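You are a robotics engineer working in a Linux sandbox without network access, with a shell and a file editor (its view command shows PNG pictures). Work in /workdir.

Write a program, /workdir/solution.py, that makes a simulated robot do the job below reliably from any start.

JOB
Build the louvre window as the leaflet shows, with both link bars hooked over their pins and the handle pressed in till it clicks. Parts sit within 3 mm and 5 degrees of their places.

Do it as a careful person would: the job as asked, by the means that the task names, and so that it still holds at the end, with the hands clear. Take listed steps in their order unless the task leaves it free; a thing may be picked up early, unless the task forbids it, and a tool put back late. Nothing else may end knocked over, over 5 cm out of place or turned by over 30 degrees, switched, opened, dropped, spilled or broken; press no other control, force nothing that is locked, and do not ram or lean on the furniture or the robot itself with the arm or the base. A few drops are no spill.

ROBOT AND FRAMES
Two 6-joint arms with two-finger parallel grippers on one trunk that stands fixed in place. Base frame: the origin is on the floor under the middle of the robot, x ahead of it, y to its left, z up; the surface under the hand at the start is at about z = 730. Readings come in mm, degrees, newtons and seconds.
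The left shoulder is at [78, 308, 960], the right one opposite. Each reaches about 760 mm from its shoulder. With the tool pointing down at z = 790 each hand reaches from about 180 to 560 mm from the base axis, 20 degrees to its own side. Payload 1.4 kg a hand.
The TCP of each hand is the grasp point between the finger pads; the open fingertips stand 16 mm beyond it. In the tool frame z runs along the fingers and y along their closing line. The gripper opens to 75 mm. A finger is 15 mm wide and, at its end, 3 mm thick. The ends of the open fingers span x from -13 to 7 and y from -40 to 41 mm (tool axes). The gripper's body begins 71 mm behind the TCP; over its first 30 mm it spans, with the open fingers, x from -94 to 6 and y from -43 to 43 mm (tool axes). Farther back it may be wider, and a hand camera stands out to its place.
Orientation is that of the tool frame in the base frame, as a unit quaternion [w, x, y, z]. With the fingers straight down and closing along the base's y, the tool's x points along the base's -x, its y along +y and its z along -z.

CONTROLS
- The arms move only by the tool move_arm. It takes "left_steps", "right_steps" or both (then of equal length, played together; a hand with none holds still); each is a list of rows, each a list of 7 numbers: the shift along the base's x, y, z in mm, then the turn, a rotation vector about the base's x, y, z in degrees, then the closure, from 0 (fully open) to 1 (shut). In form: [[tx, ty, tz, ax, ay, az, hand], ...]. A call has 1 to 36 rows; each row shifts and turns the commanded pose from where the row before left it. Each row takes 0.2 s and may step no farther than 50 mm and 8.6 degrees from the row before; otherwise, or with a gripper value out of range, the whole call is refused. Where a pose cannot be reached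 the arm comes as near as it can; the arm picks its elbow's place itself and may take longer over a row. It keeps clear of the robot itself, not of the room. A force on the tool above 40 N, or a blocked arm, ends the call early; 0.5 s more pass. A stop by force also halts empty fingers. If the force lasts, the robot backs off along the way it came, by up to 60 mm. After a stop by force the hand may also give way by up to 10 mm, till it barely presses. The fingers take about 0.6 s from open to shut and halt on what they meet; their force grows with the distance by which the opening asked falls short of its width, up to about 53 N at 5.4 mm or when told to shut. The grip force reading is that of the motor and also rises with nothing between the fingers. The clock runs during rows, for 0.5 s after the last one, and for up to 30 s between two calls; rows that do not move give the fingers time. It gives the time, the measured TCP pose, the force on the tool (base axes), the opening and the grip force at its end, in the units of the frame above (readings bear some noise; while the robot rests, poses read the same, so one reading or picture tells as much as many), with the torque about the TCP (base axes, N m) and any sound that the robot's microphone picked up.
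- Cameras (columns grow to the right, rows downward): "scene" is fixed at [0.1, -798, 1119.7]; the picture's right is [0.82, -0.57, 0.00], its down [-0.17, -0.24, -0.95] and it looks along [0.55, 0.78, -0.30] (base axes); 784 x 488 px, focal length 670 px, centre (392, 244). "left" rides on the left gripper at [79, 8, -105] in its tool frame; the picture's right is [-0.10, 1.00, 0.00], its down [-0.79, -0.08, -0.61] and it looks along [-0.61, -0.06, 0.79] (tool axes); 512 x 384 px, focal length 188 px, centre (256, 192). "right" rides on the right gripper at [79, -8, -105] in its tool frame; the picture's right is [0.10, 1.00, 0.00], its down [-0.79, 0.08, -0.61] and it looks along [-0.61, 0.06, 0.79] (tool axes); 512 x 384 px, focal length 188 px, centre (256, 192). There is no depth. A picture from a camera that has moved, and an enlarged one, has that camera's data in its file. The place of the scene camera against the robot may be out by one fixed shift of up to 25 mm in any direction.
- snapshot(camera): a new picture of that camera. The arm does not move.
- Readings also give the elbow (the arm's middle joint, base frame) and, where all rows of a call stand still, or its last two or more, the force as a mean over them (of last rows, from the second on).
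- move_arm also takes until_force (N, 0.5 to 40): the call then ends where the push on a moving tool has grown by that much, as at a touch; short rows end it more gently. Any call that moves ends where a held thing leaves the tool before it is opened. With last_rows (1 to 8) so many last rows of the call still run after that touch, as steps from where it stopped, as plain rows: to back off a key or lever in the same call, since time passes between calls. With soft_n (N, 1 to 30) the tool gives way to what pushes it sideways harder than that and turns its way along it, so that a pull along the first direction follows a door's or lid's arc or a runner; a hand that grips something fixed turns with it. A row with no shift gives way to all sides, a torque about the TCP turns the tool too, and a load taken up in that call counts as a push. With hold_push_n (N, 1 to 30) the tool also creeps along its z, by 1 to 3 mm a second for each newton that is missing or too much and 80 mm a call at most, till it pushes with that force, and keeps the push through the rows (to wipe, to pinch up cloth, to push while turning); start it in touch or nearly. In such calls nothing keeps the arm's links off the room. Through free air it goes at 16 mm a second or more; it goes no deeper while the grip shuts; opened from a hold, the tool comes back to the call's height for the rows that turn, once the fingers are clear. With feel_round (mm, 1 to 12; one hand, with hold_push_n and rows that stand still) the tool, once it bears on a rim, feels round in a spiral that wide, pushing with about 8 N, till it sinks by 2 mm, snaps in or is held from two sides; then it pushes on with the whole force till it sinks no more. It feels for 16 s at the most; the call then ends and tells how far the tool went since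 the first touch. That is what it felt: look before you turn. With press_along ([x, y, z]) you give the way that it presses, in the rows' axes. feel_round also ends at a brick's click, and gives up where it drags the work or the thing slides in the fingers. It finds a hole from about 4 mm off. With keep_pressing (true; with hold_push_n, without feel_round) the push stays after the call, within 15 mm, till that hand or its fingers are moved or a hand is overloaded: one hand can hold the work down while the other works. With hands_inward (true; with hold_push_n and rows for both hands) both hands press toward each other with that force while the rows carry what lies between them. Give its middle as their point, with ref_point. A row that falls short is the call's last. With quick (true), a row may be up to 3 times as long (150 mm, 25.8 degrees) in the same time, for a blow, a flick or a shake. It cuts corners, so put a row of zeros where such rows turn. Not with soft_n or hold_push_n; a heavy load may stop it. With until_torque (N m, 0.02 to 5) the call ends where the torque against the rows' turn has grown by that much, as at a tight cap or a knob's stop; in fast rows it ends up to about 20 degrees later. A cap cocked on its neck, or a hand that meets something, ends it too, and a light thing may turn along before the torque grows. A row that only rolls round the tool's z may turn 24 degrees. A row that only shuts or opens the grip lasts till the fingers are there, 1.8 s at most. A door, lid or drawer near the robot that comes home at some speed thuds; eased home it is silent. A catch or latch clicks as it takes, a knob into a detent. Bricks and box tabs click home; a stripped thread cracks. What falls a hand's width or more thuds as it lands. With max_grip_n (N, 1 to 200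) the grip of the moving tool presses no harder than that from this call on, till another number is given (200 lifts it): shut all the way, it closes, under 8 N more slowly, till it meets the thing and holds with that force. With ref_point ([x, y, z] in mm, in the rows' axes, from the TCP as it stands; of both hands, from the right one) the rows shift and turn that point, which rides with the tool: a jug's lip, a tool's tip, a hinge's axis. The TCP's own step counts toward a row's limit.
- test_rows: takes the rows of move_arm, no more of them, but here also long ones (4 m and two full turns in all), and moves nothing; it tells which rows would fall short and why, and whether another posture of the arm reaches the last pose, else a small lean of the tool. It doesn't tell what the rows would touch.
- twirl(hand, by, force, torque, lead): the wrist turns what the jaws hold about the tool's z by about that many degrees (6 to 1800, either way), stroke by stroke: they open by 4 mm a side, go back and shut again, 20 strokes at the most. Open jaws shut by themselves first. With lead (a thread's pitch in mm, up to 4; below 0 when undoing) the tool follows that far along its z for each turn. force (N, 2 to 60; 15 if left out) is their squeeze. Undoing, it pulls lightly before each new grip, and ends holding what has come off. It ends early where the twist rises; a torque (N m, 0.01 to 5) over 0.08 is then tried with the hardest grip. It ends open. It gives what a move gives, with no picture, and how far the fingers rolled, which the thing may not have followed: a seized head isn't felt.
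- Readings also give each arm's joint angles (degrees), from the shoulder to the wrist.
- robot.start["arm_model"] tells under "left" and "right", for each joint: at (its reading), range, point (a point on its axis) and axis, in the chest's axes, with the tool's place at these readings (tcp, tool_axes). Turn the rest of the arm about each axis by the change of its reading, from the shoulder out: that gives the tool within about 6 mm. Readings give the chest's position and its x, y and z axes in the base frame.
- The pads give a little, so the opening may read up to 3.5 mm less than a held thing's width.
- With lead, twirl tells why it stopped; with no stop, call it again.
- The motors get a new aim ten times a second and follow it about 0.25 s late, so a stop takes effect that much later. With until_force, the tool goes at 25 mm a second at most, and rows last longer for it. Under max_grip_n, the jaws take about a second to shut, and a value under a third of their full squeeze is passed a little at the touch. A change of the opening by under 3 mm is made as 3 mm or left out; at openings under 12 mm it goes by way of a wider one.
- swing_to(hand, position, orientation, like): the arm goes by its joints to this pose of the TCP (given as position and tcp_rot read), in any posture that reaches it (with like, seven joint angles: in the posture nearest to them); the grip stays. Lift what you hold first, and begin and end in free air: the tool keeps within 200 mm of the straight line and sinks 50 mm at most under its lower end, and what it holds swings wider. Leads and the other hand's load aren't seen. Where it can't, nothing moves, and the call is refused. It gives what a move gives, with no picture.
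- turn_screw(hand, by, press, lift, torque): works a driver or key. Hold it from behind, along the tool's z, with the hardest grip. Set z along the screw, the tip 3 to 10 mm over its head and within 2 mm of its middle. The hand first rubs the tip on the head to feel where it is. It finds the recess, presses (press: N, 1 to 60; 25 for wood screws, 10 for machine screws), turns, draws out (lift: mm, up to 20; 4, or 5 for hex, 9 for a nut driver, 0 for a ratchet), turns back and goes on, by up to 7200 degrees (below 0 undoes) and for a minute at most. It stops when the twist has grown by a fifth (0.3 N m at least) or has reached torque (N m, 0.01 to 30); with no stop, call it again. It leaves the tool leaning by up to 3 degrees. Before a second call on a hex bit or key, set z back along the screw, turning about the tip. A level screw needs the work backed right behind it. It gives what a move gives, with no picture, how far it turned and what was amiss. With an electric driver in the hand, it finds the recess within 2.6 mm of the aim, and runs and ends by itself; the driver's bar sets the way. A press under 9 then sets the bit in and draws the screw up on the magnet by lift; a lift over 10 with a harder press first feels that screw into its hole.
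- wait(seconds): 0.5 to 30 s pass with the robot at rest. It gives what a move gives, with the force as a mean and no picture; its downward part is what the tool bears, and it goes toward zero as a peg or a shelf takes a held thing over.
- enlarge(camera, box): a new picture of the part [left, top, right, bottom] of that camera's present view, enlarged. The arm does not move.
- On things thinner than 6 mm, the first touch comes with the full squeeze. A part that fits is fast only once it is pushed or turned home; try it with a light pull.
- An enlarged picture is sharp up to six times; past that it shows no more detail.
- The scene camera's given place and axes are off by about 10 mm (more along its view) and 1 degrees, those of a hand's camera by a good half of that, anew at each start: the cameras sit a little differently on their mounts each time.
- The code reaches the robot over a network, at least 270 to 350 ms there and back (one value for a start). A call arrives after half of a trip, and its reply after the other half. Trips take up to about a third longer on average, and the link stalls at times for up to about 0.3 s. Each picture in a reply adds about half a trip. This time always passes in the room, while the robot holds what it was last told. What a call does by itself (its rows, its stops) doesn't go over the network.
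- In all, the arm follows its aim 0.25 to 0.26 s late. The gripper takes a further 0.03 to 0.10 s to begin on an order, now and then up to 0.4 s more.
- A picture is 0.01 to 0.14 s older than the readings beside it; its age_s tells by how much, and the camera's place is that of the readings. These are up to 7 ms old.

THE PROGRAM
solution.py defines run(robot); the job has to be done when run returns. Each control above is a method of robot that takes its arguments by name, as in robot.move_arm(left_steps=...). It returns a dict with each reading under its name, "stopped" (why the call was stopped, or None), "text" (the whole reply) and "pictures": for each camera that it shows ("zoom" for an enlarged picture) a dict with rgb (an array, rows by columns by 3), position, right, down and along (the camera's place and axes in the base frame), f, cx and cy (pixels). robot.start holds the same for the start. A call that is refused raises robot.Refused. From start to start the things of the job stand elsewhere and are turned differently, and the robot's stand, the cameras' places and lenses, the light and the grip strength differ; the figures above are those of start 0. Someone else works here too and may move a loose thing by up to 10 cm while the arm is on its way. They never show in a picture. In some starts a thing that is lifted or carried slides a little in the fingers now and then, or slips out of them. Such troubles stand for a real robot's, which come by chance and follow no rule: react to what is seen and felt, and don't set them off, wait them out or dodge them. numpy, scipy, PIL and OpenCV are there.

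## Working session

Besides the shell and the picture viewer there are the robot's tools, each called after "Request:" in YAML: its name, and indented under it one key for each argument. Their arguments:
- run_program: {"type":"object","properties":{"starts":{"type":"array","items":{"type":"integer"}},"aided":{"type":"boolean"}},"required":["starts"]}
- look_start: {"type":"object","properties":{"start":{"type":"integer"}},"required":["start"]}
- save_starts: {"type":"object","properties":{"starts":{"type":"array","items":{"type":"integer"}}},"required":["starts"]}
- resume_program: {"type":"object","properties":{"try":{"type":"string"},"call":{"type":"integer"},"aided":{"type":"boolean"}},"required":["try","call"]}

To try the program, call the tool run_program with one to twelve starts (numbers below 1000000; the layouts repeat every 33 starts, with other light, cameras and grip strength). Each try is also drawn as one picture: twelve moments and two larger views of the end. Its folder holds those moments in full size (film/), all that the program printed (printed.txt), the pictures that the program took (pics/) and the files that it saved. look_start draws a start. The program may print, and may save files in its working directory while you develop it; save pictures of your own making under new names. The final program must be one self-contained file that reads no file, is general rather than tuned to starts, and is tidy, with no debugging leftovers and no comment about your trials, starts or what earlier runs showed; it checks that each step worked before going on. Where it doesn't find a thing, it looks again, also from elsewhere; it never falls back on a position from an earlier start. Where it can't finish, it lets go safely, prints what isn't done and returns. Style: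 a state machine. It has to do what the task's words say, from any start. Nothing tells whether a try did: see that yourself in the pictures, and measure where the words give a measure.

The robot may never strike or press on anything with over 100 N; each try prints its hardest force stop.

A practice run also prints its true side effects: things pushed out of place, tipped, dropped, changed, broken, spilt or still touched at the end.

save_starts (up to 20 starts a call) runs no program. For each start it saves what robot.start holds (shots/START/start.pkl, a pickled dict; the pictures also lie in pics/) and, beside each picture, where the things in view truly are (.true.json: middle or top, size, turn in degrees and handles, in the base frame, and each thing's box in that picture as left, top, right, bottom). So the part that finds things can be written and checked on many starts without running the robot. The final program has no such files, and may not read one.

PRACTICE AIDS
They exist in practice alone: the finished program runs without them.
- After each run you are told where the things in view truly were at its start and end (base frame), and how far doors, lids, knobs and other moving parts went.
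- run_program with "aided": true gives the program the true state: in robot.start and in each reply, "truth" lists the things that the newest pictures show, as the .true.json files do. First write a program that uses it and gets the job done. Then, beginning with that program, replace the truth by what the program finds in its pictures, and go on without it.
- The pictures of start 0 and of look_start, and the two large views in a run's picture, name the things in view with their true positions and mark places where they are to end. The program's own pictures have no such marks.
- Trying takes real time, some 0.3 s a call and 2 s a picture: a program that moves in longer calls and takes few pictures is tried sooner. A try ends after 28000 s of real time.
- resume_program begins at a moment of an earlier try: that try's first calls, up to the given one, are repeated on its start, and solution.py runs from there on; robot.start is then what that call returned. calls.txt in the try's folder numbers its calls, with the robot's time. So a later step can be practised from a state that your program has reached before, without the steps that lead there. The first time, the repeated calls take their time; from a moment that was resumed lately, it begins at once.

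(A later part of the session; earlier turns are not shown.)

```bash
cd /workdir && ls -la . src dev tmp | head -100 && wc -l src/*.py
```

```text
.:
total 104
drwxr-xr-x  9 agent agent  4096 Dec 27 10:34 .
drwxr-xr-x 22 root  root   4096 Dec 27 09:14 ..
-rw-r--r--  1 agent agent   621 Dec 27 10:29 build.py
drwxr-xr-x  3 agent agent  4096 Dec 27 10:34 dev
drwxr-xr-x  2 agent agent  4096 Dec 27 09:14 pics
-rw-r--r--  1 agent agent  2041 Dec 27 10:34 probe1.py
drwxr-xr-x 21 agent agent  4096 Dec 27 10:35 runs
drwxr-xr-x 40 agent agent  4096 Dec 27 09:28 shots
-rw-r--r--  1 agent agent 51386 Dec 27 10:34 solution.py
drwxr-xr-x  2 agent agent  4096 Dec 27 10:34 src
drwxr-xr-x  3 agent agent  4096 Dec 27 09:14 start0
drwxr-xr-x  2 agent agent  4096 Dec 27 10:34 tmp

dev:
total 44
drwxr-xr-x 3 agent agent 4096 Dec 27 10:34 .
drwxr-xr-x 9 agent agent 4096 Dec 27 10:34 ..
-rw-r--r-- 1 agent agent  238 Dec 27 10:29 S.py
drwxr-xr-x 2 agent agent 4096 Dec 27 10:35 __pycache__
-rw-r--r-- 1 agent agent 3673 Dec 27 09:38 base.py
-rw-r--r-- 1 agent agent 3953 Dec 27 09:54 calib.py
-rw-r--r-- 1 agent agent 2354 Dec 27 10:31 dbg.py
-rw-r--r-- 1 agent agent 1998 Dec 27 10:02 kin.py
-rw-r--r-- 1 agent agent 1454 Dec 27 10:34 mock.py
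-rw-r--r-- 1 agent agent 7314 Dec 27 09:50 vis.py

src:
total 68
drwxr-xr-x 2 agent agent  4096 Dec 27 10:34 .
drwxr-xr-x 9 agent agent  4096 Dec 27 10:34 ..
-rw-r--r-- 1 agent agent  8403 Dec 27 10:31 a_geometry.py
-rw-r--r-- 1 agent agent  1145 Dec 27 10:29 b_models.py
-rw-r--r-- 1 agent agent  7015 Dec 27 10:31 c_arm.py
-rw-r--r-- 1 agent agent 12099 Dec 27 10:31 d_vision.py
-rw-r--r-- 1 agent agent 16288 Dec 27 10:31 e_motion.py
-rw-r--r-- 1 agent agent  4337 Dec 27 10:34 f_scene.py

tmp:
total 9164
drwxr-xr-x 2 agent agent    4096 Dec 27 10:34 .
drwxr-xr-x 9 agent agent    4096 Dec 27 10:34 ..
-rw-r--r-- 1 agent agent   49343 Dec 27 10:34 _all.py
-rw-r--r-- 1 agent agent    2710 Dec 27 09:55 c1.pkl
-rw-r--r-- 1 agent agent    1164 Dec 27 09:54 c1.py
-rw-r--r-- 1 agent agent    1710 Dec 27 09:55 c2.py
-rw-r--r-- 1 agent agent  138687 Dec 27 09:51 camfits.pkl
-rw-r--r-- 1 agent agent  216162 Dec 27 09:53 camfits2.pkl
-rw-r--r-- 1 agent agent     638 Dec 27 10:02 d1.py
-rw-r--r-- 1 agent agent     444 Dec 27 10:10 d2.py
-rw-r--r-- 1 agent agent     428 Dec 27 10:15 d3.py
-rw-r--r-- 1 agent agent     455 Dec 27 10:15 d4.py
-rw-r--r-- 1 agent agent     606 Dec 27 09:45 f1.py
-rw-r--r-- 1 agent agent    1123 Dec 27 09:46 f2.py
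-rw-r--r-- 1 agent agent    1936 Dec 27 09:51 f3.py
-rw-r--r-- 1 agent agent    1507 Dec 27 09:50 f4.py
-rw-r--r-- 1 agent agent    1940 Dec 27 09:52 f5.py
-rw-r--r-- 1 agent agent    1370 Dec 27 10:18 f6.py
-rw-r--r-- 1 agent agent     865 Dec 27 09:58 g1.py
-rw-r--r-- 1 agent agent     625 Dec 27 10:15 j1.py
-rw-r--r-- 1 agent agent     344 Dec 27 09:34 k.py
-rw-r--r-- 1 agent agent    1257 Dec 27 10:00 reach.py
-rw-r--r-- 1 agent agent 2148423 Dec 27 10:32 s1.png
-rw-r--r-- 1 agent agent 1378179 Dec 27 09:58 s2.png
-rw-r--r-- 1 agent agent 5337568 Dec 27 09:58 sel.pkl
-rw-r--r-- 1 agent agent     629 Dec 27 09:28 sheet.py
-rw-r--r-- 1 agent agent     619 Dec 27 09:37 showlog.py
-rw-r--r-- 1 agent agent     902 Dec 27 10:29 t1.py
-rw-r--r-- 1 agent agent     930 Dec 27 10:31 t2.py
-rw-r--r-- 1 agent agent     635 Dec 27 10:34 t3.py
-rw-r--r-- 1 agent agent     638 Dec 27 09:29 tab.py
  205 src/a_geometry.py
   27 src/b_models.py
  141 src/c_arm.py
  229 src/d_vision.py
  319 src/e_motion.py
   84 src/f_scene.py
 1005 total
```

```bash
cd /workdir && cat src/a_geometry.py src/b_models.py src/c_arm.py
```

```text
"""Builds the louvre window: six clips, three slats, two link bars and the handle, in the leaflet's order.

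The hand cameras find the frame, and every sight of it also calibrates the arms. Each part is found by fitting
its model to the pictures, picked up, passed from hand to hand where reach or grip call for it, lined up by
eye and pressed home. Lengths are in mm, angles in degrees; a pose is a 4 x 4 matrix in the base frame.
"""
import itertools
import re

import cv2
import numpy as np
from scipy.sparse.csgraph import dijkstra
from scipy.spatial import ConvexHull
from scipy.spatial.distance import cdist
from scipy.spatial.transform import Rotation

TABLE = 730.0
UP = np.array([0.0, 0.0, 1.0])


class Setback(Exception):
    """A step did not work; the state machine decides how to go on."""


# ---------------------------------------------------------------- geometry

def norm(v):
    return np.linalg.norm(v, axis=-1)


def unit(v):
    v = np.asarray(v, float)
    return v / (norm(v)[..., None] + 1e-12)


def pose(R=np.eye(3), p=(0, 0, 0)):
    T = np.zeros(np.broadcast_shapes(np.shape(R)[:-2], np.shape(p)[:-1]) + (4, 4))
    T[..., :3, :3], T[..., :3, 3], T[..., 3, 3] = R, p, 1
    return T


def shift(x, y, z):
    return pose(p=np.stack(np.broadcast_arrays(x, y, z), -1))


def turn(axis, degrees):
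    """Turns about "x", "y" or "z", as poses."""
    k, a = "xyz".index(axis), np.radians(degrees)
    i, j = (k + 1) % 3, (k + 2) % 3
    T = np.zeros(np.shape(a) + (4, 4))
    T[..., k, k] = T[..., 3, 3] = 1
    T[..., i, i] = T[..., j, j] = np.cos(a)
    T[..., j, i], T[..., i, j] = np.sin(a), -np.sin(a)
    return T


def inv(T):
    R = np.swapaxes(T[..., :3, :3], -1, -2)
    return pose(R, -(R @ T[..., :3, 3:])[..., 0])


def put(T, points):
    """Points given in the axes of a pose (or of several), in the outer axes."""
    points = np.asarray(points, float)
    origin = T[..., :3, 3] if points.ndim == 1 else T[..., None, :3, 3]
    return points @ np.swapaxes(T[..., :3, :3], -1, -2) + origin


def nudge(T, step, about=None):
    """The pose shifted by step[:3] and turned by the rotation vector step[3:]."""
    step = np.asarray(step, float)
    about = T[..., :3, 3] if about is None else about
    R = Rotation.from_rotvec(step[..., 3:].reshape(-1, 3), degrees=True).as_matrix().reshape(step.shape[:-1] + (3, 3))
    return pose(R @ T[..., :3, :3], about + (R @ (T[..., :3, 3] - about)[..., None])[..., 0] + step[..., :3])


def gap(A, B):
    """The step that nudges B onto A."""
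    R = A[..., :3, :3] @ np.swapaxes(B[..., :3, :3], -1, -2)
    spin = Rotation.from_matrix(R.reshape(-1, 3, 3)).as_rotvec(degrees=True).reshape(R.shape[:-1])
    return np.concatenate([A[..., :3, 3] - B[..., :3, 3], spin], -1)


def heading(z, x, p=(0, 0, 0)):
    """Poses with this z axis whose x axis is as near to x as it can be."""
    z = unit(z)
    y = unit(np.cross(z, x))
    return pose(np.stack(np.broadcast_arrays(np.cross(y, z), y, z), -1), p)


def grid(*axes):
    """All combinations of the given values, as one array for each."""
    return [a.ravel().astype(float) for a in np.meshgrid(*axes, indexing="ij")]


def block(x, y, z):
    return np.stack(grid(x, y, z), -1)


def rod(axis, centre, rings, sides=24):
    """Corners of a round body along "x" or "z"; rings are (place on the axis, radius)."""
    a = np.arange(sides) * 2 * np.pi / sides
    corners = np.vstack([np.c_[centre[0] + r * np.cos(a), centre[1] + r * np.sin(a), np.full(sides, h)]
                         for h, r in rings])
    return corners[:, [2, 0, 1]] if axis == "x" else corners


def beads(a, b, radius, spacing=None):
    """Balls (x, y, z, radius) in a row from a to b."""
    count = int(np.ceil(norm(np.subtract(b, a)) / (spacing or radius))) + 1
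    return np.c_[np.linspace(a, b, count), np.full(count, radius)]


def carry(T, balls):
    centres = put(T, balls[:, :3])
    return np.concatenate([centres, np.broadcast_to(balls[:, 3:], centres.shape[:-1] + (1,))], -1)


class Shape:
    """A body made of convex solids, with points along its edges and along lines drawn on its faces."""

    def __init__(self, solids, spacing, lines=(), boxes=None, balls=None):
        self.solids, self.balls = [np.asarray(corners, float) for corners in solids], balls
        self.boxes = np.array([[np.min(c, 0), np.max(c, 0)] for c in boxes or self.solids])
        self.centre = (self.boxes[:, 0].min(0) + self.boxes[:, 1].max(0)) / 2
        self.radius = norm(np.vstack(self.solids) - self.centre).max()
        self.planes, rows = [], []
        for k, corners in enumerate(self.solids):
            hull = ConvexHull(corners)
            faces = hull.equations
            self.planes.append(faces[np.unique(faces.round(5), axis=0, return_index=True)[1]])
            for i, (triangle, neighbours) in enumerate(zip(hull.simplices, hull.neighbors)):
                for corner, j in enumerate(neighbours):
                    cosine = faces[i, :3] @ faces[j, :3]
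                    if j > i and cosine < 0.99999:
                        a, b = corners[np.delete(triangle, corner)]
                        rows += self.along(a, b, spacing, faces[i, :3], faces[j, :3], cosine > 0.9, k)
        for line, normal in lines:
            for a, b in zip(line[:-1], line[1:]):
                rows += self.along(np.array(a, float), np.array(b, float), spacing / 2, normal, normal, False, -1)
        rows = np.array(rows)
        points, one, two = rows[:, :3], rows[:, 6:9], rows[:, 9:12]
        buried = self.holds(points + 0.05 * unit(one + two))
        for a, b in ((one, two), (two, one)):
            beside = points + 0.05 * unit(b - a * np.sum(a * b, 1, keepdims=True))
            buried |= self.holds(beside - 0.05 * a) & ~self.holds(beside + 0.05 * a) & (rows[:, 13] >= 0)
        rows = rows[~buried]
        self.points, self.tangents, self.normals = rows[:, :3], rows[:, 3:6], rows[:, 6:12].reshape(-1, 2, 3)
        self.round, self.solid, self.length = rows[:, 12] > 0, rows[:, 13].astype(int), rows[:, 14]

    @staticmethod
    def along(a, b, spacing, one, two, is_round, solid):
        length = norm(b - a)
        n = max(1, round(length / spacing))
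        return [[*(a + (b - a) * (i + 0.5) / n), *unit(b - a), *one, *two, is_round, solid, length / n]
                for i in range(n)]

    def holds(self, points):
        return np.any([(points @ E[:, :3].T + E[:, 3] < 0).all(1) for E in self.planes], 0)

    def hides(self, eye, points):
        """Which of the points the body hides from the eye."""
        hidden, rays = np.zeros(len(points), bool), points - eye
        end = 1 - 0.3 / norm(rays)
        for E in self.planes:
            slope = rays @ E[:, :3].T
            t = -(E[:, :3] @ eye + E[:, 3] + 0.02) / np.where(np.abs(slope) < 1e-9, 1e-9, slope)
            hidden |= np.where(slope < 0, t, 0).max(1, initial=0) < np.minimum(np.where(slope < 0, 9, t).min(1), end)
        return hidden

    def seen(self, eye):
        """The edge points that the eye sees, and which of them lie on a rim."""
        facing = np.einsum("nj,nkj->nk", eye - self.points, self.normals) > 0
        rim = facing[:, 0] != facing[:, 1]
        index = np.flatnonzero(np.where(self.round, rim, facing.any(1)))
        index = index[~self.hides(eye, self.points[index])]
        return index, rim[index]


class Thing:
    """A shape at a pose."""

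    def __init__(self, shape, T):
        self.shape, self.T = shape, T

    @property
    def centre(self):
        return put(self.T, self.shape.centre)

    def distance(self, points):
        """How far the points lie outside the thing's boxes."""
        local = put(inv(self.T), points)[..., None, :]
        out = np.maximum(self.shape.boxes[:, 0] - local, local - self.shape.boxes[:, 1])
        return (norm(np.maximum(out, 0)) + np.minimum(out.max(-1), 0)).min(-1)

    def clearance(self, balls, most=30.0):
        """The least distance to each set of balls, up to a bound."""
        corners = put(self.T, block(*np.c_[self.shape.boxes[:, 0].min(0), self.shape.boxes[:, 1].max(0)]))
        centres, radii = balls[..., :3], balls[..., 3]
        near = np.maximum(corners.min(0) - centres, centres - corners.max(0)).max(-1) < radii + most
        room = np.full(radii.shape, most)
        room[near] = self.distance(centres[near]) - radii[near]
        return np.minimum(room.min(-1), most)


# ---------------------------------------------------------------- the parts, each in its own axes

JAMB, SOCKET_X, SOCKET_PITCH, FRAME_TOP = 107.0, 119.0, 88.0, 44.0
BUSH, BUSH_TOP = (139.0, -44.0), 62.0


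def loop(x, y, z):
    return [(x[0], y[0], z), (x[1], y[0], z), (x[1], y[1], z), (x[0], y[1], z), (x[0], y[0], z)], UP


def frame_shape():
    """Origin on the table under its middle, +x toward the jamb with the bush."""
    high = (0, FRAME_TOP)
    solids = [block((s * 128, s * 150), (-153, 153), high) for s in (-1, 1)]
    solids += [block((-128, 128), (s * 135, s * 153), high) for s in (-1, 1)]
    solids += [block((s * 110, s * 128), (-135, 135), high) for s in (-1, 1)]
    solids += [rod("z", BUSH, [(FRAME_TOP, 9.5), (BUSH_TOP, 9.5)])]
    lines = [loop((x - 4, x + 4), (y - 8, y + 8), FRAME_TOP)
             for x in (-SOCKET_X, SOCKET_X) for y in (-SOCKET_PITCH, 0, SOCKET_PITCH)]
    lines += [([(s * 128, -135, FRAME_TOP), (s * 128, 135, FRAME_TOP)], UP) for s in (-1, 1)]
    hole = rod("z", BUSH, [(BUSH_TOP, 5)], 12)
    return Shape(solids, 8, lines + [(np.vstack([hole, hole[:1]]), UP)])


FRAME = frame_shape()


# ---------------------------------------------------------------- the arms

UPPER_ARM, FOREARM, WRIST, ELBOW_BEND = 264.0, 252.24, 73.9, 13.76
WRIST_TO_TCP = np.array([44.0, 0.0, 166.3])
JOINT_LOW = np.array([-148, -88, 2, -88, 2, -118.0])
JOINT_HIGH = np.array([173, 118, 175, 88, 178, 118.0])
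FULL_OPENING = 75.0
FINGER_Z = (-50, -42, -32, -26, -13, -6, 16)
FINGER_BACK = (-100, -80, -55, -48, -33, -27, -7)
FINGER_THICKNESS = (24, 20, 15, 12, 8.5, 7, 3)
LINK_BALLS = (beads((0, 0, 60), (0, 0, UPPER_ARM), 42),
              beads((0, 0, 0), (0, 0, FOREARM - 40), 46),
              np.vstack([beads((0, 0, 0), (0, 0, WRIST), 38), beads((-25, 0, WRIST), (-70, 0, WRIST), 37)]))
PALM_BALLS = np.vstack([beads((-44, 0, -100), (-44, 0, -170), 32), beads((0, 0, -125), (70, 0, -125), 8)]
                       + [beads((-84, y, -68), (-10, y, -68), 20) for y in (-24, 0, 24)])


def finger_balls():
    """Balls that fill the finger on the tool's +y side, with its pad at y = 0."""
    rows, z = [], 14.3
    while z > FINGER_Z[0]:
        r = np.interp(z, FINGER_Z, FINGER_THICKNESS) / 2
        rows.append(beads((6.5 - r, r, z), (np.interp(z, FINGER_Z, FINGER_BACK) + 1.3 * r, r, z), r + 0.3, 2 * r))
        z -= 1.9 * r
    rib = beads((3, 0, -8), (3, 0, -64), 4.5, 8)
    rib[:, 1] = np.interp(rib[:, 2], FINGER_Z, FINGER_THICKNESS) - 3
    return np.vstack([*rows, rib, beads((-4, 12, -58), (-88, 12, -58), 13, 21)])


FINGER_BALLS = finger_balls()


def camera_pose(picture):
    axes = np.array([picture["right"], picture["down"], picture["along"]]).T
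    return pose(Rotation.from_matrix(axes).as_matrix(), picture["position"])


class Arm:
    """One arm: its kinematics, the errors of its readings, and what it holds.

    Plans are made in true joint angles; the motors' readings differ from those by an offset and a sag.
    """

    def __init__(self, side, start):
        self.side, self.sign = side, 1 if side == "right" else -1
        self.base = shift(60, -300 * self.sign, start["chest position"][2])
        self.errors = np.zeros(16)      # joint offsets (6), sag of joints 2 to 5 (4), the camera's mount (6)
        self.held, self.closure = None, 0.0
        self.read(start)
        self.aim = self.motors.copy()
        self.drawn_mount = inv(self.fk(self.motors)) @ camera_pose(start["pictures"][side])

    def links(self, q):
        """Poses of the upper arm, forearm, wrist and tool."""
        q = np.moveaxis(q, -1, 0)
        upper = self.base @ turn("z", self.sign * q[0]) @ shift(20, 0, 0) @ turn("y", q[1])
        fore = upper @ shift(0, 0, UPPER_ARM) @ turn("y", q[2] - ELBOW_BEND)
        wrist = fore @ shift(0, 0, FOREARM) @ turn("y", q[3] + ELBOW_BEND)
        roll = turn("x", self.sign * (q[4] - 90)) @ turn("z", self.sign * q[5])
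        return upper, fore, wrist, wrist @ shift(0, 0, WRIST) @ roll @ shift(*WRIST_TO_TCP)

    def fk(self, q):
        return self.links(q)[3]

    def ik(self, T, margin=2.0):
        """Joint angles for tool poses; NaN where the arm can't get there with this many degrees to spare."""
        wrist = put(T, -WRIST_TO_TCP) - self.base[:3, 3]
        azimuth = np.degrees(np.arctan2(wrist[..., 1], wrist[..., 0]))
        M = turn("z", -azimuth) @ T
        pitch = np.arctan2(M[..., 0, 2], M[..., 2, 2]) % (2 * np.pi)
        out = norm(wrist[..., :2]) - 20 - WRIST * np.sin(pitch)
        up = wrist[..., 2] - WRIST * np.cos(pitch)
        cosine = (out ** 2 + up ** 2 - UPPER_ARM ** 2 - FOREARM ** 2) / (2 * UPPER_ARM * FOREARM)
        bend = np.arccos(np.clip(cosine, -1, 1))
        lift = np.arctan2(out, up) - np.arctan2(FOREARM * np.sin(bend), UPPER_ARM + FOREARM * np.cos(bend))
        q = np.degrees(np.stack([self.sign * np.radians(azimuth), lift, bend, pitch - lift - bend,
                                 self.sign * np.arcsin(np.clip(-M[..., 1, 2], -1, 1)),
                                 self.sign * np.arctan2(M[..., 1, 0], M[..., 1, 1])], -1))
        q += [0, 0, ELBOW_BEND, -ELBOW_BEND, 90, 0]
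        return np.where((self.room(q) > margin)[..., None], q, np.nan)

    def room(self, q):
        """Degrees left to the nearest joint limit, or to a nearly straight elbow."""
        motors = q - self.errors[:6]
        limits = np.minimum(motors - JOINT_LOW, JOINT_HIGH - motors).min(-1)
        return np.minimum(limits, (motors[..., 2] - ELBOW_BEND - 14) / 2)

    def gravity(self, q):
        """Rough torques (N m) of the arm's weight on its joints."""
        a, b, c = (np.radians(q[..., 1:k].sum(-1) - bend) for k, bend in ((2, 0), (3, ELBOW_BEND), (4, 0)))
        side = np.radians(q[..., 4] - 90)
        wrist = np.sin(c) * (0.96 + 0.48 * np.cos(side))
        elbow = wrist + 5.1 * np.sin(b)
        return np.stack([0 * a, elbow + 8.2 * np.sin(a), elbow, wrist, -0.48 * np.sin(side) * np.cos(c), 0 * a], -1)

    def deflection(self, q, errors=None):
        """True joint angles less the motors' readings."""
        errors = self.errors if errors is None else errors
        sag = np.concatenate([errors[..., :1] * 0, errors[..., 6:10], errors[..., :1] * 0], -1)
        return errors[..., :6] + sag * (self.gravity(q) - [0, 7, 5, 0, 0, 0])

    def friction(self, q):
        """Degrees by which each joint trails its command."""
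        return [0.2, 0.25, 0.2, 0.3, 0.3, 0.3] + np.abs(self.gravity(q)) * [0, 0.06, 0.03, 0, 0, 0]

    def mount(self, errors=None):
        return self.drawn_mount @ nudge(np.eye(4), (self.errors if errors is None else errors)[..., 10:])

    def camera(self, motors, errors=None):
        return self.fk(motors + self.deflection(motors, errors)) @ self.mount(errors)

    @property
    def q(self):
        return self.motors + self.deflection(self.motors)

    @property
    def tool(self):
        return self.fk(self.q)

    def read(self, reply):
        """Takes over the readings; the finer pose reading sharpens the joint angles."""
        q = np.delete(reply[self.side + "_joint angles"], 2)
        axes = Rotation.from_quat(np.roll(reply[self.side + "_tcp_rot"], -1)).as_matrix()
        T, trust = self.fk(q), np.array([1, 1, 1, 1.6, 1.6, 1.6]) / 0.1
        J = gap(self.fk(q + 0.01 * np.eye(6)), T).T * trust[:, None] / 0.01
        miss = gap(pose(axes, reply[self.side + "_position"]), T) * trust
        self.motors = q + np.linalg.solve(J.T @ J + np.eye(6) / 0.04 ** 2, J.T @ miss)
        self.opening = reply[self.side + "_width"]
        self.force = np.array(reply.get(self.side + "_mean force", reply[self.side + "_contact_force"]))

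    def hand_balls(self, opening):
        """The gripper and its camera as balls in the tool's axes."""
        finger = FINGER_BALLS + [0, opening / 2, 0, 0]
        return np.vstack([finger, finger * [1, -1, 1, 1], PALM_BALLS, [88, -8 * self.sign, -122, 19]])

    def balls(self, q, opening):
        *links, tool = self.links(q)
        return np.concatenate([carry(tool, self.hand_balls(opening))]
                              + [carry(T, balls) for T, balls in zip(links, LINK_BALLS)], -2)
```

```bash
cd /workdir && cat src/d_vision.py src/f_scene.py
```

```text
# ---------------------------------------------------------------- fitting models to pictures

CAMERA_DOUBT = np.array([1.0, 1.0, 1.0, 0.2, 0.2, 0.2])


def sample(image, pixels):
    flat = pixels.astype(np.float32).reshape(len(pixels), -1, 2)
    values = cv2.remap(image, flat[..., 0], flat[..., 1], cv2.INTER_LINEAR, borderMode=cv2.BORDER_REPLICATE)
    return values.reshape(pixels.shape[:-1] + image.shape[2:])


class View:
    """A hand camera's picture, with the camera's pose and the depth at which the robot blocks each pixel."""

    def __init__(self, picture, arm, balls):
        self.arm, self.motors, self.rgb = arm, arm.motors, picture["rgb"]
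        self.f, self.c = picture["f"], np.array([picture["cx"], picture["cy"]]) - 0.5
        self.T = arm.camera(self.motors)
        self.blocked = np.full(self.rgb.shape[:2], 9999, np.uint16)
        centres, radii = put(inv(self.T), balls[:, :3]), balls[:, 3] * 1.05 + 1
        ahead = (centres[:, 2] > 5) & (norm(centres) > 1.3 * radii)
        centres, radii = centres[ahead], radii[ahead]
        widths = radii / np.sqrt(1 - (radii / norm(centres)) ** 2)
        rims = put(heading(centres, [1, 0, 0]), rod("z", (0, 0), [(0, 1)], 12)) * widths[:, None, None]
        rims += centres[:, None]
        corners = np.clip(rims[..., :2] / np.maximum(rims[..., 2:], 2) * self.f + self.c, -9000, 9000)
        depths = norm(centres) - radii
        for k in np.argsort(-depths):
            cv2.fillConvexPoly(self.blocked, corners[k].round().astype(np.int32), int(depths[k]))

    @property
    def eye(self):
        return self.T[:3, 3]

    @property
    def image(self):
        return self.rgb.astype(np.float32)

    def pixels(self, points):
        local = (points - self.eye) @ self.T[:3, :3]
        return local[..., :2] / np.maximum(local[..., 2:], 1) * self.f + self.c

    def rays(self, pixels):
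        return unit(np.concatenate([(pixels - self.c) / self.f, np.ones(pixels.shape[:-1] + (1,))], -1)
                    @ self.T[:3, :3].T)

    def shows(self, points, pixels=None):
        """Which points lie in the picture and are not behind the robot."""
        pixels = self.pixels(points) if pixels is None else pixels
        inside = ((pixels > 2) & (pixels < np.array(self.blocked.shape[::-1]) - 3)).all(-1)
        inside &= (points - self.eye) @ self.T[:3, 2] > 20
        index = np.where(inside[..., None], pixels, 0).round().astype(int)
        return inside & (self.blocked[index[..., 1], index[..., 0]] > norm(points - self.eye))


class Outline:
    """The edge points of a thing that a view should show, and where it does show edges near them."""

    def __init__(self, view, thing, others=()):
        shape, T = thing.shape, thing.T
        index, rim = shape.seen(put(inv(T), view.eye))
        points = put(T, shape.points[index])
        keep = view.shows(points)
        for other in others:
            if other is not thing and keep.any():
                offset, rays = other.centre - view.eye, unit(points - view.eye)
                near = keep & (offset @ offset - (rays @ offset) ** 2 < other.shape.radius ** 2)
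                keep[near] = ~other.shape.hides(put(inv(other.T), view.eye), put(inv(other.T), points[near]))
        self.view, self.thing, self.index, self.rim = view, thing, index[keep], rim[keep]
        self.project()

    def project(self):
        view, shape, T = self.view, self.thing.shape, self.thing.T
        self.points = put(T, shape.points[self.index])
        self.pixels = view.pixels(self.points)
        along = view.pixels(self.points + shape.tangents[self.index] @ T[:3, :3].T) - self.pixels
        outward = view.pixels(self.points + unit(shape.normals[self.index].sum(1)) @ T[:3, :3].T) - self.pixels
        self.normals = unit(along)[:, ::-1] * [-1, 1]
        self.normals *= np.where(np.sum(outward * self.normals, 1) < 0, -1, 1)[:, None]
        self.scale = view.f / np.maximum((self.points - view.eye) @ view.T[:3, 2], 20)
        self.length = norm(along) * shape.length[self.index]

    def search(self, image, reach):
        """Finds the best edge within reach (mm) across each point: its offset in pixels and its strength."""
        self.reach = reach = max(1.5, reach * np.median(self.scale))
        step = max(0.5, reach / 16)
        offsets = np.arange(-np.ceil(reach / step) - 2, np.ceil(reach / step) + 3) * step
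        along = self.normals[:, ::-1] * [-1, 1] * np.clip(self.length, 1, 9)[:, None] / 3
        across = self.pixels[:, None] + offsets[:, None] * self.normals[:, None]
        profile = sum(sample(image, across + k * along[:, None]) for k in (-1, 0, 1)) / 3
        slope = norm(profile[:, 2:] - profile[:, :-2]) * (4.6 / np.sqrt(profile.mean((1, 2)) + 4))[:, None]
        slope[:, 1:-1] = slope[:, 1:-1] / 2 + (slope[:, 2:] + slope[:, :-2]) / 4
        a, b, c = slope[:, :-2], slope[:, 1:-1], slope[:, 2:]
        merit = ((b >= a) & (b > c) & (b > 2.5)) * np.minimum(b, 25) ** 0.7 * np.exp(-(offsets[2:-2] / reach) ** 2)
        best = np.arange(len(merit)), merit.argmax(1)
        a, b, c = a[best], b[best], c[best]
        self.offset = offsets[2:-2][best[1]] + step / 2 * np.clip((a - c) / np.minimum(a - 2 * b + c, -1e-6), -1, 1)
        self.strength = np.where(merit[best] > 0, np.minimum(b / 12, 1), 0)

    def equations(self):
        """Normal equations for a nudge of the thing about the base's origin."""
        view = self.view
        local = (self.points - view.eye) @ view.T[:3, :3]
        pull = np.c_[self.normals, -np.sum(self.normals * local[:, :2], 1) / local[:, 2]] @ view.T[:3, :3].T
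        J = np.c_[pull, np.radians(np.cross(self.points, pull))] * self.scale[:, None]
        share = np.minimum(self.length / self.scale / 10, 1) / (0.4 ** 2 + (0.25 * self.scale) ** 2)
        weight = share * self.strength / (1 + (self.offset / (0.4 * self.reach)) ** 2) ** 2
        return J.T @ (J * weight[:, None]), J.T @ (weight * self.offset)

    def support(self):
        """The length of outline (mm) that has an edge right on it, and the whole length."""
        length = self.length / self.scale * np.where(self.rim, 1, 0.5)
        on = np.exp(-self.offset ** 2 / (0.8 ** 2 + (0.5 * self.scale) ** 2)) * np.minimum(2 * self.strength, 1)
        return np.array([length @ on, length.sum()])


def about_origin(point):
    """Maps a nudge about a point to the same nudge about the base's origin."""
    A = np.eye(6)
    A[:3, 3:] = np.radians(np.cross(point, np.eye(3))).T
    return A


class Belief:
    """Where a view or thing is thought to be, and how surely: doubts are along the axes given (or the base's).

    With an anchor, the belief rides along with that view, as a held part does with its hand's camera.
    """

    def __init__(self, item, doubt, axes=np.eye(3), anchor=None):
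        self.item, self.anchor = item, anchor
        self.pivot = item.shape.centre if isinstance(item, Thing) else np.zeros(3)
        self.guess = (inv(anchor.T) if anchor else np.eye(4)) @ item.T @ shift(*self.pivot)
        axes = np.kron(np.eye(2), axes)
        self.weight = axes @ np.diag(1 / np.square(doubt)) @ axes.T

    @property
    def point(self):
        return put(self.item.T, self.pivot)

    def miss(self):
        return gap(self.item.T @ shift(*self.pivot), self.anchor.T @ self.guess if self.anchor else self.guess)


def adjust(views, things, beliefs, reaches, others=()):
    """Moves the views and things that have a belief till the things' edges lie on those in the pictures.

    Returns the outlines as they end. The others only hide things.
    """
    slot = {id(belief.item): slice(6 * k, 6 * k + 6) for k, belief in enumerate(beliefs)}
    images, outlines = {id(view): view.image for view in views}, []
    for k, reach in enumerate([*reaches, reaches[-1]]):
        if k % 2 == 0:
            outlines = [Outline(view, thing, [*things, *others]) for view in views for thing in things]
            outlines = [outline for outline in outlines if len(outline.index) > 3]
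        for outline in outlines:
            outline.project()
            outline.search(images[id(outline.view)], reach)
        if k == len(reaches) or not beliefs:
            break
        levers = {id(belief.item): about_origin(belief.point) for belief in beliefs}
        H, g = np.zeros((6 * len(beliefs),) * 2), np.zeros(6 * len(beliefs))
        for belief in beliefs:
            J = np.zeros((6, len(g)))
            J[:, slot[id(belief.item)]] = np.eye(6)
            if id(belief.anchor) in slot:
                J[:, slot[id(belief.anchor)]] = -about_origin(-belief.point) @ levers[id(belief.anchor)]
            H, g = H + J.T @ belief.weight @ J, g - J.T @ belief.weight @ belief.miss()
        for outline in outlines:
            J = np.zeros((6, len(g)))
            for item, sign in ((outline.thing, 1), (outline.view, -1)):
                if id(item) in slot:
                    J[:, slot[id(item)]] = sign * levers[id(item)]
            A, b = outline.equations()
            H, g = H + J.T @ A @ J, g + J.T @ b
        step = np.linalg.solve(H, g)
        for belief in beliefs:
            belief.item.T = nudge(belief.item.T, step[slot[id(belief.item)]], belief.point)
    return outlines


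def support(outlines, thing=None):
    """The share of a thing's outline that the pictures bear out, and the length (mm) they bear out."""
    on, whole = sum((o.support() for o in outlines if thing in (None, o.thing)), np.zeros(2))
    return on / max(whole, 20), on


def plan_slopes(view, height, centre, span, cell):
    """Colour slopes along x and y of the picture as laid on a level plane, and which cells it shows."""
    steps = np.arange(-span, span + cell / 2, cell)
    points = np.stack(np.broadcast_arrays(centre[0] + steps[None], centre[1] + steps[:, None], height), -1)
    pixels, shown = view.pixels(points), view.shows(points)
    blur = max(0.3, 0.4 * cell * view.f / norm(view.eye - np.r_[centre[:2], height]))
    plan = np.sqrt(sample(cv2.GaussianBlur(view.image, (0, 0), blur), pixels) + 4)
    shown = cv2.erode(shown.astype(np.float32), np.ones((3, 3)))
    return [cv2.Sobel(plan, -1, *order) * shown[..., None] / 8 for order in ((1, 0), (0, 1))], shown


def sweep(views, shape, height, centre, span, yaws, cell=3.0, slack=1.0, count=6):
    """The likeliest places for an upright thing, by its level edges at this height above the table."""
    level = (np.abs(shape.points[:, 2] - height) < 2.1) & (np.abs(shape.tangents[:, :2]).max(1) > 0.99)
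    half = int(norm(shape.points[level, :2]).max() / cell) + 2
    span = span + half * cell
    plans = [plan_slopes(view, TABLE + height, centre, span, cell) for view in views]
    cover, found = np.maximum(sum(shown for _, shown in plans), 1), []
    for yaw in yaws:
        T, score = turn("z", yaw), 0
        slopes = [[norm(gx * T[0, k] + gy * T[1, k]) for k in (0, 1)] for (gx, gy), _ in plans]
        for k in (0, 1):
            edge = sum(np.clip(slope[k] - slope[1 - k], 0, 0.6) for slope in slopes) / cover
            edge = cv2.GaussianBlur(edge, (0, 0), slack) - cv2.GaussianBlur(edge, (0, 0), 4 * slack)
            mine = level & (np.abs(shape.tangents[:, k]) < 0.1)
            cells = (put(T, shape.points[mine])[:, :2] / cell).round().astype(int) + half
            kernel = np.zeros((2 * half + 1,) * 2, np.float32)
            np.add.at(kernel, (cells[:, 1], cells[:, 0]), shape.length[mine])
            score = score + cv2.filter2D(edge.astype(np.float32), -1, kernel, borderType=cv2.BORDER_CONSTANT)
        score = score[half:-half, half:-half]
        for _ in range(3):
            _, best, _, (i, j) = cv2.minMaxLoc(score)
            x, y = centre[:2] + (np.array([i, j]) + half) * cell - span
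            found.append((best, shift(x, y, TABLE) @ T))
            score[max(j - 3, 0):j + 4, max(i - 3, 0):i + 4] = -np.inf
    places = []
    for _, T in sorted(found, key=lambda pair: -pair[0]):
        if len(places) < count and all(norm(gap(T, other) * [1, 1, 1, 2, 2, 2]) > 4 * cell for other in places):
            places.append(T)
    return places


# ---------------------------------------------------------------- finding things

WORKPLACE = np.array([400.0, 50.0, TABLE + 30])
CLUTTER = Shape([block((150, 900), (-900, 900), (0, 125)), block((520, 900), (-900, 900), (0, 190)),
                 block((590, 900), (-900, 900), (0, 270))], 900)


class Scene(Body):
    """Finds the frame and the parts, and keeps track of them."""

    def __init__(self, robot):
        super().__init__(robot)
        self.frame, self.clutter = None, Thing(CLUTTER, shift(0, 0, TABLE))
        self.things.append(self.clutter)

    def visit(self, wishes, variety=0.0):
        """Takes arms to where they see a target from about a direction: {arm: (target, direction, distances)}."""
        goals = {}
        for arm, (target, direction, distances) in wishes.items():
            earlier = np.array([arm.q] + [sighting[0] for sighting in self.calibration.sightings[arm]])

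            def cost(directions, q):
                novelty = np.minimum(cdist(q, earlier).min(1), 85)
                return 220 * norm(directions - unit(direction)) - variety * novelty

            other = self.other(arm)
            others = np.vstack([self.balls(other, goals.get(other))] if other in goals or other not in wishes
                               else [self.balls(other, np.array([0.0, 0, 90, 80, 90, 0]))])
            goals[arm] = self.vantage(arm, target, distances, cost, others, skip=[self.clutter])
            if goals[arm] is None:
                raise Setback(f"the {arm.side} hand finds no place to look from")
        self.travel(goals)

    def match_frame(self, view, centre, span, yaws):
        """The frame as one picture shows it, allowing for a camera that is some degrees off."""
        start, trials = view.T, []

        def attempt(T, camera):
            view.T, frame = start, Thing(FRAME, T)
            belief = Belief(view, [25, 25, 25, 4, 4, 4])
            view.T = camera
            outlines = adjust([view], [frame], [belief], (10, 8, 6, 5, 4, 3, 2, 2))
            trials.append((support(outlines)[1], T, view.T))

        for T in sweep([view], FRAME, FRAME_TOP, centre, span, yaws, cell=4.0, count=4):
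            attempt(T, start)
        _, T, camera = max(trials, key=lambda trial: trial[0])
        for step in np.vstack([np.eye(6)[2:5], -np.eye(6)[2:5]]) * [1, 1, 12, 3, 3, 1]:
            attempt(T, nudge(camera, step, T[:3, 3] + FRAME_TOP * UP))
        _, T, view.T = max(trials, key=lambda trial: trial[0])
        return T

    def find_frame(self, view):
        """Looks for the frame anywhere in front of the robot; the brass bush tells which way round it lies."""
        frame = Thing(FRAME, self.match_frame(view, WORKPLACE, 240, np.arange(0, 180, 3)))
        share, length = support(adjust([view], [frame], [], (2,)))
        spots = [put(frame.T @ turn("z", yaw), rod("z", BUSH, [(FRAME_TOP + 5, 5)], 8)) for yaw in (0, 180)]
        colours = [sample(view.image, view.pixels(spot)).mean(0) + 5 for spot in spots]
        brass = [np.log(green / blue) for _, green, blue in colours]
        dbg.log("frame", share, length, brass, frame.T[:3, 3])  #DEV
        if share < 0.55 or length < 1100 or abs(brass[0] - brass[1]) < 0.3 or not view.shows(np.array(spots)).all():
            return None
        return frame.T @ turn("z", 180 * int(brass[1] > brass[0]))

    def sight_frame(self, view, rough=False):
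        """Sets a view's pose by the frame and calibrates with it; tells whether the frame was seen well."""
        start = view.T
        if rough:
            yaw = gap(self.frame.T, np.eye(4))[5]
            seen = self.match_frame(view, self.frame.T[:3, 3], 50, yaw + np.arange(-9, 10, 3))
            view.T = self.frame.T @ inv(seen) @ view.T
        others = [thing for thing in self.things if thing is not self.clutter]
        others += [arm.held for arm in self.arms if arm.held]
        outlines = adjust([view], [self.frame], [Belief(view, 3 * CAMERA_DOUBT)], (5, 4, 3, 2, 1.5, 1.5), others)
        share, length = support(outlines)
        dbg.log("sight", view.arm.side, view.n, "%.2f %d" % (share, length), gap(view.T, start))  #DEV
        if share < 0.55 or length < 400:
            view.T = start
            return False
        self.calibration.add(outlines[0])
        self.calibration.solve()
        return True
```

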